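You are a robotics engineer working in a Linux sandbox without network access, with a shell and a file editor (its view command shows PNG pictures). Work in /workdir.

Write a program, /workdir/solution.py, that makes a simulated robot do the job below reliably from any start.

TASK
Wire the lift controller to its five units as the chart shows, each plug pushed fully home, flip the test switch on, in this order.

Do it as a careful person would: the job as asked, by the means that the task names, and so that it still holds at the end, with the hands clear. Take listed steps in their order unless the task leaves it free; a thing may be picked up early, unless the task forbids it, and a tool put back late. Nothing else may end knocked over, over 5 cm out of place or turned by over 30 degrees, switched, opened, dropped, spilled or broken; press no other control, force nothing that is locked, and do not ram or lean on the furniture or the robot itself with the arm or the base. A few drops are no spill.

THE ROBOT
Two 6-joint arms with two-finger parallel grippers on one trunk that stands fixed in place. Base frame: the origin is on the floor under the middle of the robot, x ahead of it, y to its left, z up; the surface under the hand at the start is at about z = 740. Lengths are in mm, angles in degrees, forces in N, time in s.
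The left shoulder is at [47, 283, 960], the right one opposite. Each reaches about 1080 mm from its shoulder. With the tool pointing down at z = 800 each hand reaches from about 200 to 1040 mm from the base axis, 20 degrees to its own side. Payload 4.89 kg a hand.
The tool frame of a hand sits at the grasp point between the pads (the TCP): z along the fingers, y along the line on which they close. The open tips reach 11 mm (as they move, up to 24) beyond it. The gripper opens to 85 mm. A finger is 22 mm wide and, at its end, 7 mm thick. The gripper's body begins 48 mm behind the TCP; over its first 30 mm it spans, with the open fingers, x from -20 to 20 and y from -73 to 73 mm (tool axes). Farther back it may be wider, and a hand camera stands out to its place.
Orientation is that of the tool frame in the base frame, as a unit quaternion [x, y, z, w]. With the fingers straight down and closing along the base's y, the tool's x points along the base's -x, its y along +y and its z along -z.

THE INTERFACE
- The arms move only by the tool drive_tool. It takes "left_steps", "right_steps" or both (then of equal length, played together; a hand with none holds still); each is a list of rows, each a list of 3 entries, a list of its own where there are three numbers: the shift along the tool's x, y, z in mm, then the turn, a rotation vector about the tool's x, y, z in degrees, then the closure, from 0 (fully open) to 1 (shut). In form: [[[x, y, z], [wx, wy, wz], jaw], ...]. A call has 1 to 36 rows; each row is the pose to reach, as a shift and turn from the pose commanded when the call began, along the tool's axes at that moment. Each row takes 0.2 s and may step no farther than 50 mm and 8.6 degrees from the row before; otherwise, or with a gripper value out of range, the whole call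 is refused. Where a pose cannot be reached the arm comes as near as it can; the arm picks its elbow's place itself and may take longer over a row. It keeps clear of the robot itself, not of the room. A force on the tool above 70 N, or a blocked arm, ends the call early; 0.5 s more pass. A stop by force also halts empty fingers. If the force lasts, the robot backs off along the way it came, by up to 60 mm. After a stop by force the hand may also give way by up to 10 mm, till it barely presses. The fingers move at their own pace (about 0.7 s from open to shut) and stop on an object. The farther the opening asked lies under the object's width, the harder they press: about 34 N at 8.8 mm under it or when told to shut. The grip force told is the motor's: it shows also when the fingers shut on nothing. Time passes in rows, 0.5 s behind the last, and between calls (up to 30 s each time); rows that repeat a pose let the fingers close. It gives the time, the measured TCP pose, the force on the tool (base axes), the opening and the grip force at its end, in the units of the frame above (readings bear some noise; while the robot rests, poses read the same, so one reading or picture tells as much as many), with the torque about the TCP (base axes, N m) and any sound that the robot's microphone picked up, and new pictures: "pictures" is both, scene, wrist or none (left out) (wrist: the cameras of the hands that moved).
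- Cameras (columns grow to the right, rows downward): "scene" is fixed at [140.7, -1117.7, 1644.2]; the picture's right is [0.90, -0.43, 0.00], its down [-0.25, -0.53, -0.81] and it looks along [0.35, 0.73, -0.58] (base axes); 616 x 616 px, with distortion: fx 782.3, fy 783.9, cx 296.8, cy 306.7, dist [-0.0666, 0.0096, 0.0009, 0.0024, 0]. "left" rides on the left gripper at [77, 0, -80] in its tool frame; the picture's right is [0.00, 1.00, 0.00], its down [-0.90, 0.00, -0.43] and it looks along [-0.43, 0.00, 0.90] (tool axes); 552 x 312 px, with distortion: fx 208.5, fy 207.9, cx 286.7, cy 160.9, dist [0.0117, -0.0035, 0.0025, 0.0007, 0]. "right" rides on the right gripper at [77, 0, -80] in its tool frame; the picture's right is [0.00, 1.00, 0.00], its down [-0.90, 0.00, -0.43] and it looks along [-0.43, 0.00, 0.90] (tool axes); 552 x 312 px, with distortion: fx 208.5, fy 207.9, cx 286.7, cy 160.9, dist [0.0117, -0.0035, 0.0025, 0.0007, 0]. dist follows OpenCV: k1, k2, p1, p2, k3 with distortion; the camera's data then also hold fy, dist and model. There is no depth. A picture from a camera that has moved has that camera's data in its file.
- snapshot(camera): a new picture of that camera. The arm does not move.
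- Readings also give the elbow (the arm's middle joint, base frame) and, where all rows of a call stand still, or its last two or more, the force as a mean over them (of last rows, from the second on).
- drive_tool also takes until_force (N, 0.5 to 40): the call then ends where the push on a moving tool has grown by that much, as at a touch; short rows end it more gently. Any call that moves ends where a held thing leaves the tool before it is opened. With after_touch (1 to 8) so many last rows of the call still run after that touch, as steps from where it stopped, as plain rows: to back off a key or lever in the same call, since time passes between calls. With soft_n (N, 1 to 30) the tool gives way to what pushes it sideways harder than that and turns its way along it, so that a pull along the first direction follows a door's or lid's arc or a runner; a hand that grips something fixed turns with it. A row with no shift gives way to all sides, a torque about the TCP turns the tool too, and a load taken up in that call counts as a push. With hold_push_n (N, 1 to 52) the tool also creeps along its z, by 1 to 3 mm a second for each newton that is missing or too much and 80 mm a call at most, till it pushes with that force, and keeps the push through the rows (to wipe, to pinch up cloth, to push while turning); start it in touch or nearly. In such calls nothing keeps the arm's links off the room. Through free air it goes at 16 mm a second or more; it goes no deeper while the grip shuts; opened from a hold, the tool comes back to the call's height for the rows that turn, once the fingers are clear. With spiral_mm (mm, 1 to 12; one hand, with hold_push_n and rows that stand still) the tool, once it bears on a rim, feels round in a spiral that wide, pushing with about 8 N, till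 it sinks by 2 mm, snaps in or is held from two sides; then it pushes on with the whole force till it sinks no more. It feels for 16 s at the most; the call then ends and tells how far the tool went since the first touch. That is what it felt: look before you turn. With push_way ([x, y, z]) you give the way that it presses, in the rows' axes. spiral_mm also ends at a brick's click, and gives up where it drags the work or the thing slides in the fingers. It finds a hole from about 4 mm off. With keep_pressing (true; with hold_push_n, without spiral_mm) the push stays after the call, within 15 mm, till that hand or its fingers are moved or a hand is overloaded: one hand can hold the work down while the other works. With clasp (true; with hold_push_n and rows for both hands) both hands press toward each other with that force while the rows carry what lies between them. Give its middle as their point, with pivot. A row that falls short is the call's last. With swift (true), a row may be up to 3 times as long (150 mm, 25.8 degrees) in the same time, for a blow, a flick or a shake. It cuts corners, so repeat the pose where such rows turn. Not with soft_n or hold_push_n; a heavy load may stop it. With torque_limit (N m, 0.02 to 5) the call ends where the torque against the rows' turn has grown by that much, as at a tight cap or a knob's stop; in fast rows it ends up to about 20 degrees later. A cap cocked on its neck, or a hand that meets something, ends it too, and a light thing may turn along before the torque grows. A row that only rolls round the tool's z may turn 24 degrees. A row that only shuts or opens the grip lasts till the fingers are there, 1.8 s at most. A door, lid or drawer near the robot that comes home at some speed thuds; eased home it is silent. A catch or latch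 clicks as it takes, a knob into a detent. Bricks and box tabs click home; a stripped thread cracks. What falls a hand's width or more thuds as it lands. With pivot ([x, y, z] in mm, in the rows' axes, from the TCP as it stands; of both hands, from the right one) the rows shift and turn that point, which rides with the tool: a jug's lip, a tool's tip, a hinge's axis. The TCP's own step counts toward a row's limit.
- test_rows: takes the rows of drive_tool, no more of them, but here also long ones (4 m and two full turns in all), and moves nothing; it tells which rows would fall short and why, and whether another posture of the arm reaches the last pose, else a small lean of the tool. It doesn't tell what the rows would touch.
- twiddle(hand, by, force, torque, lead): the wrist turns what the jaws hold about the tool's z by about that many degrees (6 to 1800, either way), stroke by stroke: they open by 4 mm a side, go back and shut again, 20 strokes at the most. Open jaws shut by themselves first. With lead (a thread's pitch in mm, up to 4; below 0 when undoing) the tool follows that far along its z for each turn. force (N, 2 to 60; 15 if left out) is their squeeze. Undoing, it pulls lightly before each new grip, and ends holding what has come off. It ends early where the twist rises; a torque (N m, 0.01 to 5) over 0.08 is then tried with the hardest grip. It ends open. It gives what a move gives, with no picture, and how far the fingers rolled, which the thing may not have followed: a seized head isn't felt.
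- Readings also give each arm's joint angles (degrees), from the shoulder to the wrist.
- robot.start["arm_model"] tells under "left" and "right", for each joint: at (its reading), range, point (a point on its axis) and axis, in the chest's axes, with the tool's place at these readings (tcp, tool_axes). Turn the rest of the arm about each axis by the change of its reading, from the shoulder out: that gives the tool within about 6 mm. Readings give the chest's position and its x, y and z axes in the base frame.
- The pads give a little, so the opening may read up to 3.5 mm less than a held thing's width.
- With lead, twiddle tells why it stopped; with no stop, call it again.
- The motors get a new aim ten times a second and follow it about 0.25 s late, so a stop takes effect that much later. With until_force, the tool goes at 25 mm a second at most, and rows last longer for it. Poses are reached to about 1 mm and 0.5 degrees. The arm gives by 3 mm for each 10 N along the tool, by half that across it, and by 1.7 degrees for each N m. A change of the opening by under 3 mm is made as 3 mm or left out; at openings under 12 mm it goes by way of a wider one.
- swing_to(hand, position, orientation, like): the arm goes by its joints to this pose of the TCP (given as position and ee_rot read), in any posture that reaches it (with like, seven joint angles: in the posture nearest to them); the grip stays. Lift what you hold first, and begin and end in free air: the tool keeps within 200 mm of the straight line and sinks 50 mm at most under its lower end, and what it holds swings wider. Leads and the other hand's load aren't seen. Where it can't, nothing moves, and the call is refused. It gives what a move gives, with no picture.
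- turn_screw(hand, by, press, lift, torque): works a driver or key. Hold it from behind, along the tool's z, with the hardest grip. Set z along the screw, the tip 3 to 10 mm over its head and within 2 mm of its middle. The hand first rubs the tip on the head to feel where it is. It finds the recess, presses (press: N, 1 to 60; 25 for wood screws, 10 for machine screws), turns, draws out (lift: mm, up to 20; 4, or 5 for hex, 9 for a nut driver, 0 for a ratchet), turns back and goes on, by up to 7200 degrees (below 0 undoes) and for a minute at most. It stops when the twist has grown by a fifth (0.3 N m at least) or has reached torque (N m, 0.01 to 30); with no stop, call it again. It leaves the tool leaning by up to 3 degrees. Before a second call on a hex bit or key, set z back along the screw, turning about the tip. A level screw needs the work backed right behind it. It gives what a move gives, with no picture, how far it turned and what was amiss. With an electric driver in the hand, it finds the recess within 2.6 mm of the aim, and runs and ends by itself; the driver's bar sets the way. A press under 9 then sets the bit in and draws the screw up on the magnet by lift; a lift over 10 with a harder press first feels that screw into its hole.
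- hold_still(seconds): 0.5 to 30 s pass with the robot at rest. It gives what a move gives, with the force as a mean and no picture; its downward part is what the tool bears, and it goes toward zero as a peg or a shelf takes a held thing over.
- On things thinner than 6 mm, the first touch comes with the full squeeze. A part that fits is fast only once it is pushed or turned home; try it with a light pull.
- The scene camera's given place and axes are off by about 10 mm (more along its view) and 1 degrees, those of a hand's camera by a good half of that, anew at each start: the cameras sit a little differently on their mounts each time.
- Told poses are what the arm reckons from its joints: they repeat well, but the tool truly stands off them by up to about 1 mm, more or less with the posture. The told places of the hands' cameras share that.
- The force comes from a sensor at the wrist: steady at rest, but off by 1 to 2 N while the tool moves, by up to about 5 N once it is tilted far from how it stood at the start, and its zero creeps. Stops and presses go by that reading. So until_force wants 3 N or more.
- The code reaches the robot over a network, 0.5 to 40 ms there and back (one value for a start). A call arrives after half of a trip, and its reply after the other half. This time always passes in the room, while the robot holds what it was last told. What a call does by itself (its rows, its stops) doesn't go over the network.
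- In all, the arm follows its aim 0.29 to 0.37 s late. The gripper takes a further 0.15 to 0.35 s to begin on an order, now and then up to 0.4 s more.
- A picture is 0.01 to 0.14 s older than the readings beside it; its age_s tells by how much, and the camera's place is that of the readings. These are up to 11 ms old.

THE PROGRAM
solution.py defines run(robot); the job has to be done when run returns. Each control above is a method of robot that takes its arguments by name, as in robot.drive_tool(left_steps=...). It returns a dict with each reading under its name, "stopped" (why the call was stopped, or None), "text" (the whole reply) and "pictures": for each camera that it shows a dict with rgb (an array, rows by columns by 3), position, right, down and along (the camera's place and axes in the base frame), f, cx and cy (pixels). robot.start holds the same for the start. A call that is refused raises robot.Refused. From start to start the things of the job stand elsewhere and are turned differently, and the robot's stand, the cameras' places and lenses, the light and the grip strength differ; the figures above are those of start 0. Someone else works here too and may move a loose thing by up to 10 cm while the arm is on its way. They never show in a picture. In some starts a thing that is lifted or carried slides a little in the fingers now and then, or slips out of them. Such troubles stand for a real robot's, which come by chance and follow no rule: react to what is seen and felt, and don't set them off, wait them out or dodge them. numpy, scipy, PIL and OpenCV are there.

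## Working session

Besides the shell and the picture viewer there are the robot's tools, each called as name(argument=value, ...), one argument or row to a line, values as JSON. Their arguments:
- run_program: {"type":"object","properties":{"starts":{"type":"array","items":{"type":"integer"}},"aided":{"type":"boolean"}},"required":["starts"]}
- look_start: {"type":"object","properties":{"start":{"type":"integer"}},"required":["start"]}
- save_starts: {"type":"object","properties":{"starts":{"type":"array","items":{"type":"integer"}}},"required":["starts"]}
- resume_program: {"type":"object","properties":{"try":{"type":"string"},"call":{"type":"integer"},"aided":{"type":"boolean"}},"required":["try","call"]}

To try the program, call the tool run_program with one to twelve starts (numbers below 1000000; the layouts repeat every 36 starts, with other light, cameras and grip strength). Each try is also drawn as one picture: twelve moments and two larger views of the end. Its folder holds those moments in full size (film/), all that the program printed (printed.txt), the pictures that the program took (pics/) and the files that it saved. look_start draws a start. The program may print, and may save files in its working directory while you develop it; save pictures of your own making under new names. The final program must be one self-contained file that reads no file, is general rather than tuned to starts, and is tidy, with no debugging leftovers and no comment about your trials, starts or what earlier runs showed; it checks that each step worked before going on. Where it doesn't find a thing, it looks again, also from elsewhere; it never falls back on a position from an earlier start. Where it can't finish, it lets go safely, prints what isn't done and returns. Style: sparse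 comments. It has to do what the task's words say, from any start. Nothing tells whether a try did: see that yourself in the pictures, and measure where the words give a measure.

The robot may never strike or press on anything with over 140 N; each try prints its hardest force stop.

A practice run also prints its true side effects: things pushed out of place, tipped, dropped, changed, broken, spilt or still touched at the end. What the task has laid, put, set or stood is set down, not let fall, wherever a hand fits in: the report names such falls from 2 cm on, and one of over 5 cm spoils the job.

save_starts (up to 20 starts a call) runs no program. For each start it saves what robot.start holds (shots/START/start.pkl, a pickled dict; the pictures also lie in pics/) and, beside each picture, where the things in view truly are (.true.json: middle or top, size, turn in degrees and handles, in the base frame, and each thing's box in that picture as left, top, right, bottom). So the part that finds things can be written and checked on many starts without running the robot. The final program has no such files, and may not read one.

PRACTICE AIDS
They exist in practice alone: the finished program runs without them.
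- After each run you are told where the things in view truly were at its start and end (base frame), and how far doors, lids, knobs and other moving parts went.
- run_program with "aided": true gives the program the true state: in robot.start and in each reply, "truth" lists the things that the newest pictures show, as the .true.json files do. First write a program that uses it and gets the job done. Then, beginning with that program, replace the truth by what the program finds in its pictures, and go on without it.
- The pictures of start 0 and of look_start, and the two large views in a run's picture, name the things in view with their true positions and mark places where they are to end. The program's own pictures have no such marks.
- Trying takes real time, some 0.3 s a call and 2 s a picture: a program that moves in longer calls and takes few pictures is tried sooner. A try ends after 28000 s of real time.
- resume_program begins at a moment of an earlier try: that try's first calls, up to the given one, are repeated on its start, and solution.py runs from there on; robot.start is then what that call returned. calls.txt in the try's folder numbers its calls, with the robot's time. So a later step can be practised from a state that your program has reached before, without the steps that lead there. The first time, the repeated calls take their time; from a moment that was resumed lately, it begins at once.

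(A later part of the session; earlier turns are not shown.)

run_program(
  starts=[136,137,138,139,140,141,142,143,144,145,146,147],
)

```text
start 136: the program ran to its end; ended at 1052 s after 476 calls; force stops 0; side effects: none; picture: runs/032_start136/film.png
truly, at the start (base frame, mm): red lead middle [551.0, -9.0, 743.0]; red plug middle [562.0, 284.0, 747.0], turned 4.0 degrees; red plug middle [539.0, -303.0, 747.0], turned 0.0 degrees; blue lead middle [601.0, 84.0, 743.0]; blue plug middle [591.0, 377.0, 747.0], turned 10.0 degrees; blue plug middle [609.0, -210.0, 747.0], turned 4.0 degrees; green lead middle [678.0, 28.0, 743.0]; green plug middle [676.0, 321.0, 747.0], turned -176.0 degrees; green plug middle [704.0, -262.0, 747.0], turned 8.0 degrees; orange lead middle [767.0, 37.0, 743.0]; orange plug middle [765.0, -257.0, 747.0], turned 85.0 degrees; orange plug middle [768.0, 331.0, 747.0], turned 2.0 degrees; purple lead middle [728.0, 113.0, 745.0]; purple plug middle [675.0, -174.0, 747.0], turned 163.0 degrees; purple plug middle [733.0, 405.0, 747.0], turned -6.0 degrees; test switch middle [865.0, 25.0, 833.0], turned to 0.0 degrees (shut 0.0, open 90.0)
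truly, at the end (base frame, mm): red lead middle [670.0, -104.0, 757.0]; red plug middle [799.0, 55.0, 785.0], turned -87.0 degrees; red plug middle [799.0, -275.0, 785.0], turned 119.0 degrees; blue lead middle [690.0, 9.0, 763.0]; blue plug middle [799.0, 145.0, 785.0], turned 44.0 degrees; blue plug middle [799.0, -185.0, 785.0], turned 173.0 degrees; green lead middle [665.0, -24.0, 763.0]; green plug middle [799.0, 10.0, 785.0], turned -90.0 degrees; green plug middle [798.0, -96.0, 785.0], turned -89.0 degrees; orange lead middle [693.0, 146.0, 762.0]; orange plug middle [799.0, 100.0, 785.0], turned 91.0 degrees; orange plug middle [799.0, 315.0, 785.0], turned 83.0 degrees; purple lead middle [662.0, 285.0, 765.0]; purple plug middle [799.0, 190.0, 785.0], turned -90.0 degrees; purple plug middle [798.0, 445.0, 784.0], turned -88.0 degrees; test switch middle [865.0, 24.0, 833.0], turned to 90.0 degrees (shut 0.0, open 90.0)
truly, parts that move: test switch turns from 0 (shut) to 90 (open) degrees: 0 at the start, 0 to 90 on the way, 90 at the end
All five leads are in and the test switch is on.

start 137: the program ran to its end; ended at 891 s after 450 calls; force stops 0; side effects: none; picture: runs/032_start137/film.png
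truly, at the start (base frame, mm): red lead middle [538.0, -41.0, 743.0]; red plug middle [495.0, 250.0, 747.0], turned 15.0 degrees; red plug middle [580.0, -331.0, 747.0], turned 11.0 degrees; blue lead middle [637.0, -21.0, 743.0]; blue plug middle [569.0, 264.0, 748.0], turned 7.0 degrees; blue plug middle [702.0, -308.0, 747.0], turned 17.0 degrees; green lead middle [574.0, 95.0, 743.0]; green plug middle [576.0, 389.0, 747.0], turned 6.0 degrees; green plug middle [570.0, -198.0, 747.0], turned 62.0 degrees; orange lead middle [696.0, 152.0, 745.0]; orange plug middle [722.0, -129.0, 747.0], turned 23.0 degrees; orange plug middle [721.0, 441.0, 747.0], turned -177.0 degrees; purple lead middle [712.0, 227.0, 744.0]; purple plug middle [746.0, -60.0, 747.0], turned -167.0 degrees; purple plug middle [702.0, 517.0, 747.0], turned 6.0 degrees; test switch middle [815.0, 25.0, 833.0], turned to 0.0 degrees (shut 0.0, open 90.0)
truly, at the end (base frame, mm): red lead middle [624.0, -94.0, 760.0]; red plug middle [749.0, 55.0, 784.0], turned -83.0 degrees; red plug middle [749.0, -275.0, 785.0], turned -95.0 degrees; blue lead middle [631.0, 12.0, 762.0]; blue plug middle [749.0, 145.0, 784.0], turned -78.0 degrees; blue plug middle [749.0, -185.0, 785.0], turned -92.0 degrees; green lead middle [607.0, -18.0, 758.0]; green plug middle [749.0, 10.0, 785.0], turned -85.0 degrees; green plug middle [749.0, -95.0, 785.0], turned 164.0 degrees; orange lead middle [618.0, 177.0, 758.0]; orange plug middle [748.0, 100.0, 786.0], turned -76.0 degrees; orange plug middle [749.0, 315.0, 785.0], turned 85.0 degrees; purple lead middle [631.0, 279.0, 760.0]; purple plug middle [749.0, 189.0, 785.0], turned -90.0 degrees; purple plug middle [749.0, 445.0, 785.0], turned -89.0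 degrees; test switch middle [815.0, 24.0, 833.0], turned to 90.0 degrees (shut 0.0, open 90.0)
truly, parts that move: test switch turns from 0 (shut) to 90 (open) degrees: 0 at the start, 0 to 90 on the way, 90 at the end
All five leads are in and the test switch is on.

start 138: the program ran to its end; ended at 816 s after 395 calls; force stops 0; side effects: none; picture: runs/032_start138/film.png
truly, at the start (base frame, mm): red lead middle [496.0, -51.0, 743.0]; red plug middle [483.0, 242.0, 747.0], turned 9.0 degrees; red plug middle [508.0, -345.0, 747.0], turned 5.0 degrees; blue lead middle [658.0, -89.0, 743.0]; blue plug middle [682.0, 204.0, 747.0], turned 173.0 degrees; blue plug middle [642.0, -382.0, 747.0], turned -2.0 degrees; green lead middle [697.0, -169.0, 743.0]; green plug middle [715.0, 124.0, 747.0], turned 25.0 degrees; green plug middle [677.0, -462.0, 747.0], turned 113.0 degrees; orange lead middle [578.0, -16.0, 743.0]; orange plug middle [620.0, -307.0, 747.0], turned -170.0 degrees; orange plug middle [531.0, 274.0, 747.0], turned 10.0 degrees; purple lead middle [650.0, 58.0, 743.0]; purple plug middle [635.0, -235.0, 747.0], turned 179.0 degrees; purple plug middle [671.0, 350.0, 747.0], turned -4.0 degrees; test switch middle [815.0, -75.0, 833.0], turned to 0.0 degrees (shut 0.0, open 90.0)
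truly, at the end (base frame, mm): red lead middle [617.0, -216.0, 762.0]; red plug middle [749.0, -45.0, 785.0], turned -91.0 degrees; red plug middle [749.0, -375.0, 785.0], turned 99.0 degrees; blue lead middle [654.0, -65.0, 767.0]; blue plug middle [748.0, 46.0, 785.0], turned -90.0 degrees; blue plug middle [748.0, -284.0, 785.0], turned 96.0 degrees; green lead middle [664.0, -182.0, 775.0]; green plug middle [749.0, -90.0, 785.0], turned -90.0 degrees; green plug middle [749.0, -195.0, 785.0], turned 38.0 degrees; orange lead middle [629.0, 69.0, 772.0]; orange plug middle [749.0, 0.0, 785.0], turned -83.0 degrees; orange plug middle [748.0, 214.0, 784.0], turned -55.0 degrees; purple lead middle [612.0, 200.0, 762.0]; purple plug middle [749.0, 90.0, 785.0], turned -98.0 degrees; purple plug middle [749.0, 345.0, 785.0], turned -85.0 degrees; test switch middle [815.0, -76.0, 833.0], turned to 90.0 degrees (shut 0.0, open 90.0)
truly, parts that move: test switch turns from 0 (shut) to 90 (open) degrees: 0 at the start, 0 to 90 on the way, 90 at the end
All five leads are in and the test switch is on.

start 139: the program ran to its end; ended at 866 s after 430 calls; force stops 0; side effects: none; picture: runs/032_start139/film.png
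truly, at the start (base frame, mm): red lead middle [648.0, -165.0, 745.0]; red plug middle [555.0, 100.0, 748.0], turned 28.0 degrees; red plug middle [694.0, -450.0, 747.0], turned -168.0 degrees; blue lead middle [592.0, -70.0, 743.0]; blue plug middle [573.0, 222.0, 747.0], turned 175.0 degrees; blue plug middle [608.0, -363.0, 747.0], turned 5.0 degrees; green lead middle [745.0, -199.0, 743.0]; green plug middle [722.0, 94.0, 748.0], turned -167.0 degrees; green plug middle [763.0, -493.0, 747.0], turned 4.0 degrees; orange lead middle [661.0, 12.0, 743.0]; orange plug middle [684.0, -281.0, 747.0], turned 57.0 degrees; orange plug middle [637.0, 305.0, 747.0], turned 7.0 degrees; purple lead middle [738.0, 87.0, 743.0]; purple plug middle [714.0, -207.0, 747.0], turned 170.0 degrees; purple plug middle [759.0, 380.0, 747.0], turned 0.0 degrees; test switch middle [865.0, -125.0, 833.0], turned to 0.0 degrees (shut 0.0, open 90.0)
truly, at the end (base frame, mm): red lead middle [684.0, -230.0, 757.0]; red plug middle [798.0, -95.0, 785.0], turned -93.0 degrees; red plug middle [798.0, -425.0, 785.0], turned -119.0 degrees; blue lead middle [670.0, -159.0, 757.0]; blue plug middle [799.0, -5.0, 785.0], turned -88.0 degrees; blue plug middle [799.0, -335.0, 785.0], turned 101.0 degrees; green lead middle [741.0, -191.0, 794.0]; green plug middle [798.0, -140.0, 786.0], turned -92.0 degrees; green plug middle [799.0, -246.0, 785.0], turned 93.0 degrees; orange lead middle [692.0, 14.0, 768.0]; orange plug middle [799.0, -50.0, 785.0], turned -97.0 degrees; orange plug middle [799.0, 165.0, 785.0], turned -84.0 degrees; purple lead middle [657.0, 162.0, 757.0]; purple plug middle [799.0, 40.0, 785.0], turned 94.0 degrees; purple plug middle [799.0, 295.0, 785.0],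 turned 85.0 degrees; test switch middle [865.0, -126.0, 833.0], turned to 90.0 degrees (shut 0.0, open 90.0)
truly, parts that move: test switch turns from 0 (shut) to 90 (open) degrees: 0 at the start, 0 to 90 on the way, 90 at the end
All five leads are in and the test switch is on.

start 140: the program ran to its end; ended at 722 s after 353 calls; force stops 0; side effects: none; picture: runs/032_start140/film.png
truly, at the start (base frame, mm): red lead middle [546.0, 18.0, 743.0]; red plug middle [527.0, 311.0, 747.0], turned 10.0 degrees; red plug middle [563.0, -275.0, 747.0], turned 6.0 degrees; blue lead middle [680.0, 108.0, 743.0]; blue plug middle [699.0, 401.0, 747.0], turned 4.0 degrees; blue plug middle [659.0, -185.0, 747.0], turned -2.0 degrees; green lead middle [787.0, -185.0, 743.0]; green plug middle [794.0, 109.0, 747.0], turned 179.0 degrees; green plug middle [779.0, -478.0, 747.0], turned -1.0 degrees; orange lead middle [734.0, -71.0, 744.0]; orange plug middle [693.0, -355.0, 747.0], turned -178.0 degrees; orange plug middle [776.0, 213.0, 747.0], turned 3.0 degrees; purple lead middle [748.0, 70.0, 743.0]; purple plug middle [703.0, -216.0, 747.0], turned 154.0 degrees; purple plug middle [738.0, 363.0, 747.0], turned 5.0 degrees; test switch middle [865.0, -75.0, 833.0], turned to 0.0 degrees (shut 0.0, open 90.0)
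truly, at the end (base frame, mm): red lead middle [700.0, -159.0, 763.0]; red plug middle [799.0, -45.0, 785.0], turned -86.0 degrees; red plug middle [798.0, -375.0, 785.0], turned 145.0 degrees; blue lead middle [683.0, -106.0, 757.0]; blue plug middle [799.0, 44.0, 785.0], turned -87.0 degrees; blue plug middle [798.0, -285.0, 785.0], turned 100.0 degrees; green lead middle [725.0, -133.0, 761.0]; green plug middle [799.0, -90.0, 785.0], turned -90.0 degrees; green plug middle [799.0, -196.0, 785.0], turned 89.0 degrees; orange lead middle [652.0, 100.0, 758.0]; orange plug middle [799.0, 0.0, 785.0], turned -96.0 degrees; orange plug middle [799.0, 215.0, 785.0], turned 79.0 degrees; purple lead middle [698.0, 153.0, 759.0]; purple plug middle [799.0, 89.0, 785.0], turned -90.0 degrees; purple plug middle [799.0, 344.0, 785.0], turned -85.0 degrees; test switch middle [865.0, -76.0, 833.0], turned to 90.0 degrees (shut 0.0, open 90.0)
truly, parts that move: test switch turns from 0 (shut) to 90 (open) degrees: 0 at the start, 0 to 90 on the way, 90 at the end
All five leads are in and the test switch is on.

start 141: the program ran to its end; ended at 806 s after 393 calls; force stops 0; side effects: none; picture: runs/032_start141/film.png
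truly, at the start (base frame, mm): red lead middle [488.0, -44.0, 743.0]; red plug middle [485.0, 250.0, 747.0], turned 5.0 degrees; red plug middle [510.0, -337.0, 747.0], turned 9.0 degrees; blue lead middle [529.0, -186.0, 743.0]; blue plug middle [471.0, 100.0, 747.0], turned -161.0 degrees; blue plug middle [570.0, -477.0, 747.0], turned 9.0 degrees; green lead middle [645.0, -112.0, 744.0]; green plug middle [574.0, 173.0, 747.0], turned 13.0 degrees; green plug middle [703.0, -401.0, 747.0], turned -170.0 degrees; orange lead middle [614.0, 26.0, 743.0]; orange plug middle [614.0, -265.0, 747.0], turned -177.0 degrees; orange plug middle [619.0, 317.0, 747.0], turned 2.0 degrees; purple lead middle [713.0, 100.0, 743.0]; purple plug middle [676.0, -191.0, 747.0], turned 169.0 degrees; purple plug middle [731.0, 393.0, 747.0], turned -6.0 degrees; test switch middle [815.0, -125.0, 833.0], turned to 0.0 degrees (shut 0.0, open 90.0)
truly, at the end (base frame, mm): red lead middle [617.0, -267.0, 760.0]; red plug middle [749.0, -95.0, 785.0], turned -89.0 degrees; red plug middle [749.0, -425.0, 785.0], turned -114.0 degrees; blue lead middle [617.0, -178.0, 762.0]; blue plug middle [749.0, -5.0, 785.0], turned -82.0 degrees; blue plug middle [749.0, -335.0, 785.0], turned 94.0 degrees; green lead middle [612.0, -155.0, 757.0]; green plug middle [748.0, -140.0, 785.0], turned -97.0 degrees; green plug middle [749.0, -245.0, 785.0], turned 93.0 degrees; orange lead middle [623.0, 30.0, 762.0]; orange plug middle [749.0, -50.0, 785.0], turned -93.0 degrees; orange plug middle [749.0, 165.0, 785.0], turned -69.0 degrees; purple lead middle [632.0, 120.0, 756.0]; purple plug middle [749.0, 40.0, 785.0], turned -89.0 degrees; purple plug middle [749.0, 295.0, 785.0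], turned -86.0 degrees; test switch middle [815.0, -126.0, 833.0], turned to 90.0 degrees (shut 0.0, open 90.0)
truly, parts that move: test switch turns from 0 (shut) to 90 (open) degrees: 0 at the start, 0 to 90 on the way, 90 at the end
All five leads are in and the test switch is on.

start 142: the program ran to its end; ended at 825 s after 400 calls; force stops 0; side effects: none; picture: runs/032_start142/film.png
truly, at the start (base frame, mm): red lead middle [545.0, 50.0, 743.0]; red plug middle [586.0, 333.0, 747.0], turned 32.0 degrees; red plug middle [498.0, -231.0, 747.0], turned 11.0 degrees; blue lead middle [540.0, -60.0, 746.0]; blue plug middle [540.0, 234.0, 747.0], turned 3.0 degrees; blue plug middle [504.0, -350.0, 747.0], turned 170.0 degrees; green lead middle [644.0, -121.0, 743.0]; green plug middle [616.0, 172.0, 747.0], turned -175.0 degrees; green plug middle [671.0, -414.0, 747.0], turned 4.0 degrees; orange lead middle [672.0, -22.0, 743.0]; orange plug middle [704.0, -315.0, 748.0], turned -176.0 degrees; orange plug middle [648.0, 271.0, 747.0], turned 1.0 degrees; purple lead middle [711.0, -65.0, 743.0]; purple plug middle [716.0, -358.0, 748.0], turned 3.0 degrees; purple plug middle [709.0, 229.0, 748.0], turned 170.0 degrees; test switch middle [815.0, -75.0, 833.0], turned to 0.0 degrees (shut 0.0, open 90.0)
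truly, at the end (base frame, mm): red lead middle [616.0, -215.0, 760.0]; red plug middle [749.0, -45.0, 785.0], turned -89.0 degrees; red plug middle [749.0, -375.0, 785.0], turned 116.0 degrees; blue lead middle [617.0, -112.0, 765.0]; blue plug middle [749.0, 45.0, 785.0], turned -91.0 degrees; blue plug middle [749.0, -285.0, 785.0], turned -89.0 degrees; green lead middle [597.0, -136.0, 760.0]; green plug middle [749.0, -90.0, 785.0], turned -91.0 degrees; green plug middle [748.0, -195.0, 784.0], turned -103.0 degrees; orange lead middle [630.0, 81.0, 766.0]; orange plug middle [749.0, 0.0, 785.0], turned 99.0 degrees; orange plug middle [749.0, 215.0, 785.0], turned 90.0 degrees; purple lead middle [664.0, 145.0, 763.0]; purple plug middle [748.0, 89.0, 785.0], turned 86.0 degrees; purple plug middle [749.0, 344.0, 785.0], turned 87.0 degrees; test switch middle [815.0, -76.0, 833.0], turned to 90.0 degrees (shut 0.0, open 90.0)
truly, parts that move: test switch turns from 0 (shut) to 90 (open) degrees: 0 at the start, 0 to 90 on the way, 90 at the end
All five leads are in and the test switch is on.

start 143: the program ran to its end; ended at 793 s after 398 calls; force stops 0; side effects: none; picture: runs/032_start143/film.png
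truly, at the start (base frame, mm): red lead middle [498.0, -4.0, 743.0]; red plug middle [501.0, 289.0, 747.0], turned 5.0 degrees; red plug middle [492.0, -298.0, 747.0], turned 2.0 degrees; blue lead middle [553.0, -17.0, 743.0]; blue plug middle [543.0, 276.0, 747.0], turned 10.0 degrees; blue plug middle [562.0, -311.0, 747.0], turned 4.0 degrees; green lead middle [613.0, -79.0, 743.0]; green plug middle [620.0, 215.0, 747.0], turned 27.0 degrees; green plug middle [604.0, -372.0, 747.0], turned 115.0 degrees; orange lead middle [708.0, 162.0, 743.0]; orange plug middle [708.0, -132.0, 747.0], turned 82.0 degrees; orange plug middle [707.0, 455.0, 747.0], turned 2.0 degrees; purple lead middle [689.0, 13.0, 743.0]; purple plug middle [715.0, -280.0, 747.0], turned 87.0 degrees; purple plug middle [661.0, 305.0, 747.0], turned 8.0 degrees; test switch middle [815.0, -75.0, 833.0], turned to 0.0 degrees (shut 0.0, open 90.0)
truly, at the end (base frame, mm): red lead middle [617.0, -216.0, 758.0]; red plug middle [749.0, -45.0, 785.0], turned -87.0 degrees; red plug middle [749.0, -375.0, 785.0], turned 112.0 degrees; blue lead middle [621.0, -138.0, 760.0]; blue plug middle [749.0, 45.0, 785.0], turned 81.0 degrees; blue plug middle [749.0, -285.0, 785.0], turned 166.0 degrees; green lead middle [617.0, -93.0, 761.0]; green plug middle [749.0, -90.0, 785.0], turned 87.0 degrees; green plug middle [749.0, -195.0, 785.0], turned -118.0 degrees; orange lead middle [605.0, 89.0, 766.0]; orange plug middle [749.0, 0.0, 785.0], turned 95.0 degrees; orange plug middle [749.0, 215.0, 785.0], turned -42.0 degrees; purple lead middle [660.0, 133.0, 773.0]; purple plug middle [749.0, 89.0, 785.0], turned 93.0 degrees; purple plug middle [748.0, 344.0, 785.0], turned -90.0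 degrees; test switch middle [815.0, -76.0, 833.0], turned to 90.0 degrees (shut 0.0, open 90.0)
truly, parts that move: test switch turns from 0 (shut) to 90 (open) degrees: 0 at the start, 0 to 90 on the way, 90 at the end
All five leads are in and the test switch is on.

start 144: the program ran to its end; ended at 928 s after 423 calls; force stops 0; side effects: none; picture: runs/032_start144/film.png
truly, at the start (base frame, mm): red lead middle [490.0, -179.0, 743.0]; red plug middle [479.0, 114.0, 747.0], turned 9.0 degrees; red plug middle [500.0, -473.0, 747.0], turned 5.0 degrees; blue lead middle [514.0, -6.0, 743.0]; blue plug middle [501.0, 287.0, 747.0], turned 11.0 degrees; blue plug middle [526.0, -300.0, 747.0], turned 4.0 degrees; green lead middle [674.0, -237.0, 744.0]; green plug middle [624.0, 51.0, 747.0], turned -1.0 degrees; green plug middle [730.0, -525.0, 747.0], turned -171.0 degrees; orange lead middle [673.0, -84.0, 743.0]; orange plug middle [617.0, -371.0, 747.0], turned -4.0 degrees; orange plug middle [726.0, 204.0, 747.0], turned -9.0 degrees; purple lead middle [661.0, 75.0, 744.0]; purple plug middle [664.0, -211.0, 748.0], turned -162.0 degrees; purple plug middle [688.0, 364.0, 747.0], turned 0.0 degrees; test switch middle [815.0, -125.0, 833.0], turned to 0.0 degrees (shut 0.0, open 90.0)
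truly, at the end (base frame, mm): red lead middle [617.0, -265.0, 761.0]; red plug middle [749.0, -95.0, 785.0], turned -89.0 degrees; red plug middle [749.0, -425.0, 785.0], turned 108.0 degrees; blue lead middle [623.0, -175.0, 761.0]; blue plug middle [749.0, -5.0, 785.0], turned -91.0 degrees; blue plug middle [749.0, -335.0, 785.0], turned 109.0 degrees; green lead middle [632.0, -168.0, 763.0]; green plug middle [749.0, -140.0, 785.0], turned -90.0 degrees; green plug middle [749.0, -245.0, 785.0], turned 91.0 degrees; orange lead middle [667.0, 20.0, 771.0]; orange plug middle [749.0, -50.0, 785.0], turned -92.0 degrees; orange plug middle [749.0, 165.0, 785.0], turned -87.0 degrees; purple lead middle [663.0, 84.0, 772.0]; purple plug middle [748.0, 39.0, 785.0], turned -90.0 degrees; purple plug middle [748.0, 295.0, 784.0], turned -75.0 degrees; test switch middle [815.0, -125.0, 833.0], turned to 90.0 degrees (shut 0.0, open 90.0)
truly, parts that move: test switch turns from 0 (shut) to 90 (open) degrees: 0 at the start, 0 to 90 on the way, 90 at the end
All five leads are in and the test switch is on.

start 145: the program ran to its end; ended at 845 s after 406 calls; force stops 0; side effects: none; picture: runs/032_start145/film.png
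truly, at the start (base frame, mm): red lead middle [502.0, -90.0, 743.0]; red plug middle [457.0, 198.0, 747.0], turned 18.0 degrees; red plug middle [519.0, -383.0, 747.0], turned -178.0 degrees; blue lead middle [519.0, -14.0, 743.0]; blue plug middle [490.0, 279.0, 747.0], turned -173.0 degrees; blue plug middle [546.0, -306.0, 747.0], turned 6.0 degrees; green lead middle [653.0, -66.0, 743.0]; green plug middle [603.0, 220.0, 747.0], turned -168.0 degrees; green plug middle [748.0, -339.0, 747.0], turned 26.0 degrees; orange lead middle [711.0, -80.0, 745.0]; orange plug middle [679.0, -362.0, 747.0], turned -171.0 degrees; orange plug middle [737.0, 201.0, 747.0], turned 10.0 degrees; purple lead middle [714.0, 87.0, 743.0]; purple plug middle [727.0, -205.0, 747.0], turned -3.0 degrees; purple plug middle [705.0, 379.0, 747.0], turned 37.0 degrees; test switch middle [815.0, -125.0, 833.0], turned to 0.0 degrees (shut 0.0, open 90.0)
truly, at the end (base frame, mm): red lead middle [637.0, -224.0, 762.0]; red plug middle [749.0, -95.0, 785.0], turned -91.0 degrees; red plug middle [748.0, -425.0, 785.0], turned -95.0 degrees; blue lead middle [633.0, -159.0, 761.0]; blue plug middle [749.0, -5.0, 785.0], turned -89.0 degrees; blue plug middle [749.0, -335.0, 785.0], turned 94.0 degrees; green lead middle [641.0, -136.0, 766.0]; green plug middle [749.0, -140.0, 785.0], turned -90.0 degrees; green plug middle [749.0, -245.0, 785.0], turned -90.0 degrees; orange lead middle [624.0, 19.0, 761.0]; orange plug middle [749.0, -50.0, 785.0], turned -88.0 degrees; orange plug middle [749.0, 165.0, 785.0], turned -90.0 degrees; purple lead middle [683.0, 92.0, 763.0]; purple plug middle [748.0, 39.0, 786.0], turned -83.0 degrees; purple plug middle [749.0, 294.0, 785.0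], turned 86.0 degrees; test switch middle [815.0, -126.0, 833.0], turned to 90.0 degrees (shut 0.0, open 90.0)
truly, parts that move: test switch turns from 0 (shut) to 90 (open) degrees: 0 at the start, 0 to 90 on the way, 90 at the end
All five leads are in and the test switch is on.

start 146: the program ran to its end; ended at 880 s after 430 calls; force stops 0; side effects: none; picture: runs/032_start146/film.png
truly, at the start (base frame, mm): red lead middle [531.0, 118.0, 743.0]; red plug middle [530.0, 412.0, 747.0], turned 6.0 degrees; red plug middle [531.0, -176.0, 747.0], turned 3.0 degrees; blue lead middle [572.0, -46.0, 743.0]; blue plug middle [577.0, 248.0, 747.0], turned 8.0 degrees; blue plug middle [566.0, -340.0, 747.0], turned 1.0 degrees; green lead middle [621.0, 71.0, 743.0]; green plug middle [589.0, 363.0, 747.0], turned 58.0 degrees; green plug middle [653.0, -221.0, 747.0], turned 81.0 degrees; orange lead middle [687.0, 79.0, 743.0]; orange plug middle [687.0, -215.0, 747.0], turned 82.0 degrees; orange plug middle [685.0, 372.0, 747.0], turned 2.0 degrees; purple lead middle [760.0, -4.0, 743.0]; purple plug middle [746.0, -297.0, 747.0], turned 79.0 degrees; purple plug middle [773.0, 290.0, 747.0], turned 0.0 degrees; test switch middle [865.0, -25.0, 833.0], turned to 0.0 degrees (shut 0.0, open 90.0)
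truly, at the end (base frame, mm): red lead middle [722.0, -92.0, 773.0]; red plug middle [798.0, 6.0, 785.0], turned -95.0 degrees; red plug middle [798.0, -324.0, 785.0], turned 140.0 degrees; blue lead middle [670.0, -70.0, 759.0]; blue plug middle [799.0, 95.0, 785.0], turned -86.0 degrees; blue plug middle [799.0, -235.0, 785.0], turned -102.0 degrees; green lead middle [673.0, -41.0, 760.0]; green plug middle [799.0, -40.0, 785.0], turned -88.0 degrees; green plug middle [799.0, -145.0, 785.0], turned -147.0 degrees; orange lead middle [670.0, 152.0, 759.0]; orange plug middle [798.0, 51.0, 785.0], turned -91.0 degrees; orange plug middle [799.0, 265.0, 785.0], turned -83.0 degrees; purple lead middle [682.0, 215.0, 761.0]; purple plug middle [799.0, 140.0, 785.0], turned -90.0 degrees; purple plug middle [799.0, 395.0, 785.0], turned -89.0 degrees; test switch middle [865.0, -25.0, 833.0], turned to 90.0 degrees (shut 0.0, open 90.0)
truly, parts that move: test switch turns from 0 (shut) to 90 (open) degrees: 0 at the start, 0 to 90 on the way, 90 at the end
All five leads are in and the test switch is on.

start 147: the program ran to its end; ended at 813 s after 386 calls; force stops 0; side effects: none; picture: runs/032_start147/film.png
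truly, at the start (base frame, mm): red lead middle [554.0, -183.0, 743.0]; red plug middle [553.0, 111.0, 747.0], turned 7.0 degrees; red plug middle [554.0, -476.0, 747.0], turned 3.0 degrees; blue lead middle [586.0, -12.0, 743.0]; blue plug middle [575.0, 281.0, 747.0], turned 11.0 degrees; blue plug middle [595.0, -306.0, 747.0], turned 4.0 degrees; green lead middle [624.0, -85.0, 743.0]; green plug middle [639.0, 209.0, 747.0], turned 49.0 degrees; green plug middle [609.0, -378.0, 747.0], turned 75.0 degrees; orange lead middle [738.0, 92.0, 743.0]; orange plug middle [784.0, -194.0, 747.0], turned -1.0 degrees; orange plug middle [699.0, 381.0, 747.0], turned -175.0 degrees; purple lead middle [772.0, -1.0, 744.0]; purple plug middle [752.0, -290.0, 747.0], turned 2.0 degrees; purple plug middle [770.0, 287.0, 747.0], turned -176.0 degrees; test switch middle [865.0, -125.0, 833.0], turned to 0.0 degrees (shut 0.0, open 90.0)
truly, at the end (base frame, mm): red lead middle [669.0, -271.0, 758.0]; red plug middle [799.0, -95.0, 785.0], turned -88.0 degrees; red plug middle [799.0, -425.0, 785.0], turned 115.0 degrees; blue lead middle [667.0, -170.0, 758.0]; blue plug middle [799.0, -5.0, 785.0], turned -59.0 degrees; blue plug middle [799.0, -335.0, 785.0], turned 103.0 degrees; green lead middle [648.0, -200.0, 760.0]; green plug middle [799.0, -140.0, 785.0], turned -87.0 degrees; green plug middle [799.0, -245.0, 785.0], turned -103.0 degrees; orange lead middle [655.0, 34.0, 760.0]; orange plug middle [798.0, -50.0, 784.0], turned 93.0 degrees; orange plug middle [799.0, 165.0, 785.0], turned 88.0 degrees; purple lead middle [658.0, 157.0, 757.0]; purple plug middle [799.0, 40.0, 785.0], turned -90.0 degrees; purple plug middle [799.0, 295.0, 785.0], turned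 88.0 degrees; test switch middle [865.0, -125.0, 833.0], turned to 90.0 degrees (shut 0.0, open 90.0)
truly, parts that move: test switch turns from 0 (shut) to 90 (open) degrees: 0 at the start, 0 to 90 on the way, 90 at the end
All five leads are in and the test switch is on.
```

```bash
cd /workdir && python3 - <<'E'
import cv2,glob,numpy as np
ims=[]
for s in range(136,148):
    im=cv2.imread(sorted(glob.glob(f'runs/032_start{s}/film/*.png'))[-1]); im=cv2.resize(im,(616,616))[0:560,90:616]
    im=cv2.resize(im,(420,447),interpolation=cv2.INTER_AREA); cv2.putText(im,str(s),(5,440),0,0.7,(255,255,255),2); ims.append(im)
cv2.imwrite('tmp/a.png',np.vstack([np.hstack(ims[k:k+4]) for k in range(0,12,4)]))
E
```

```text
(no output)
```

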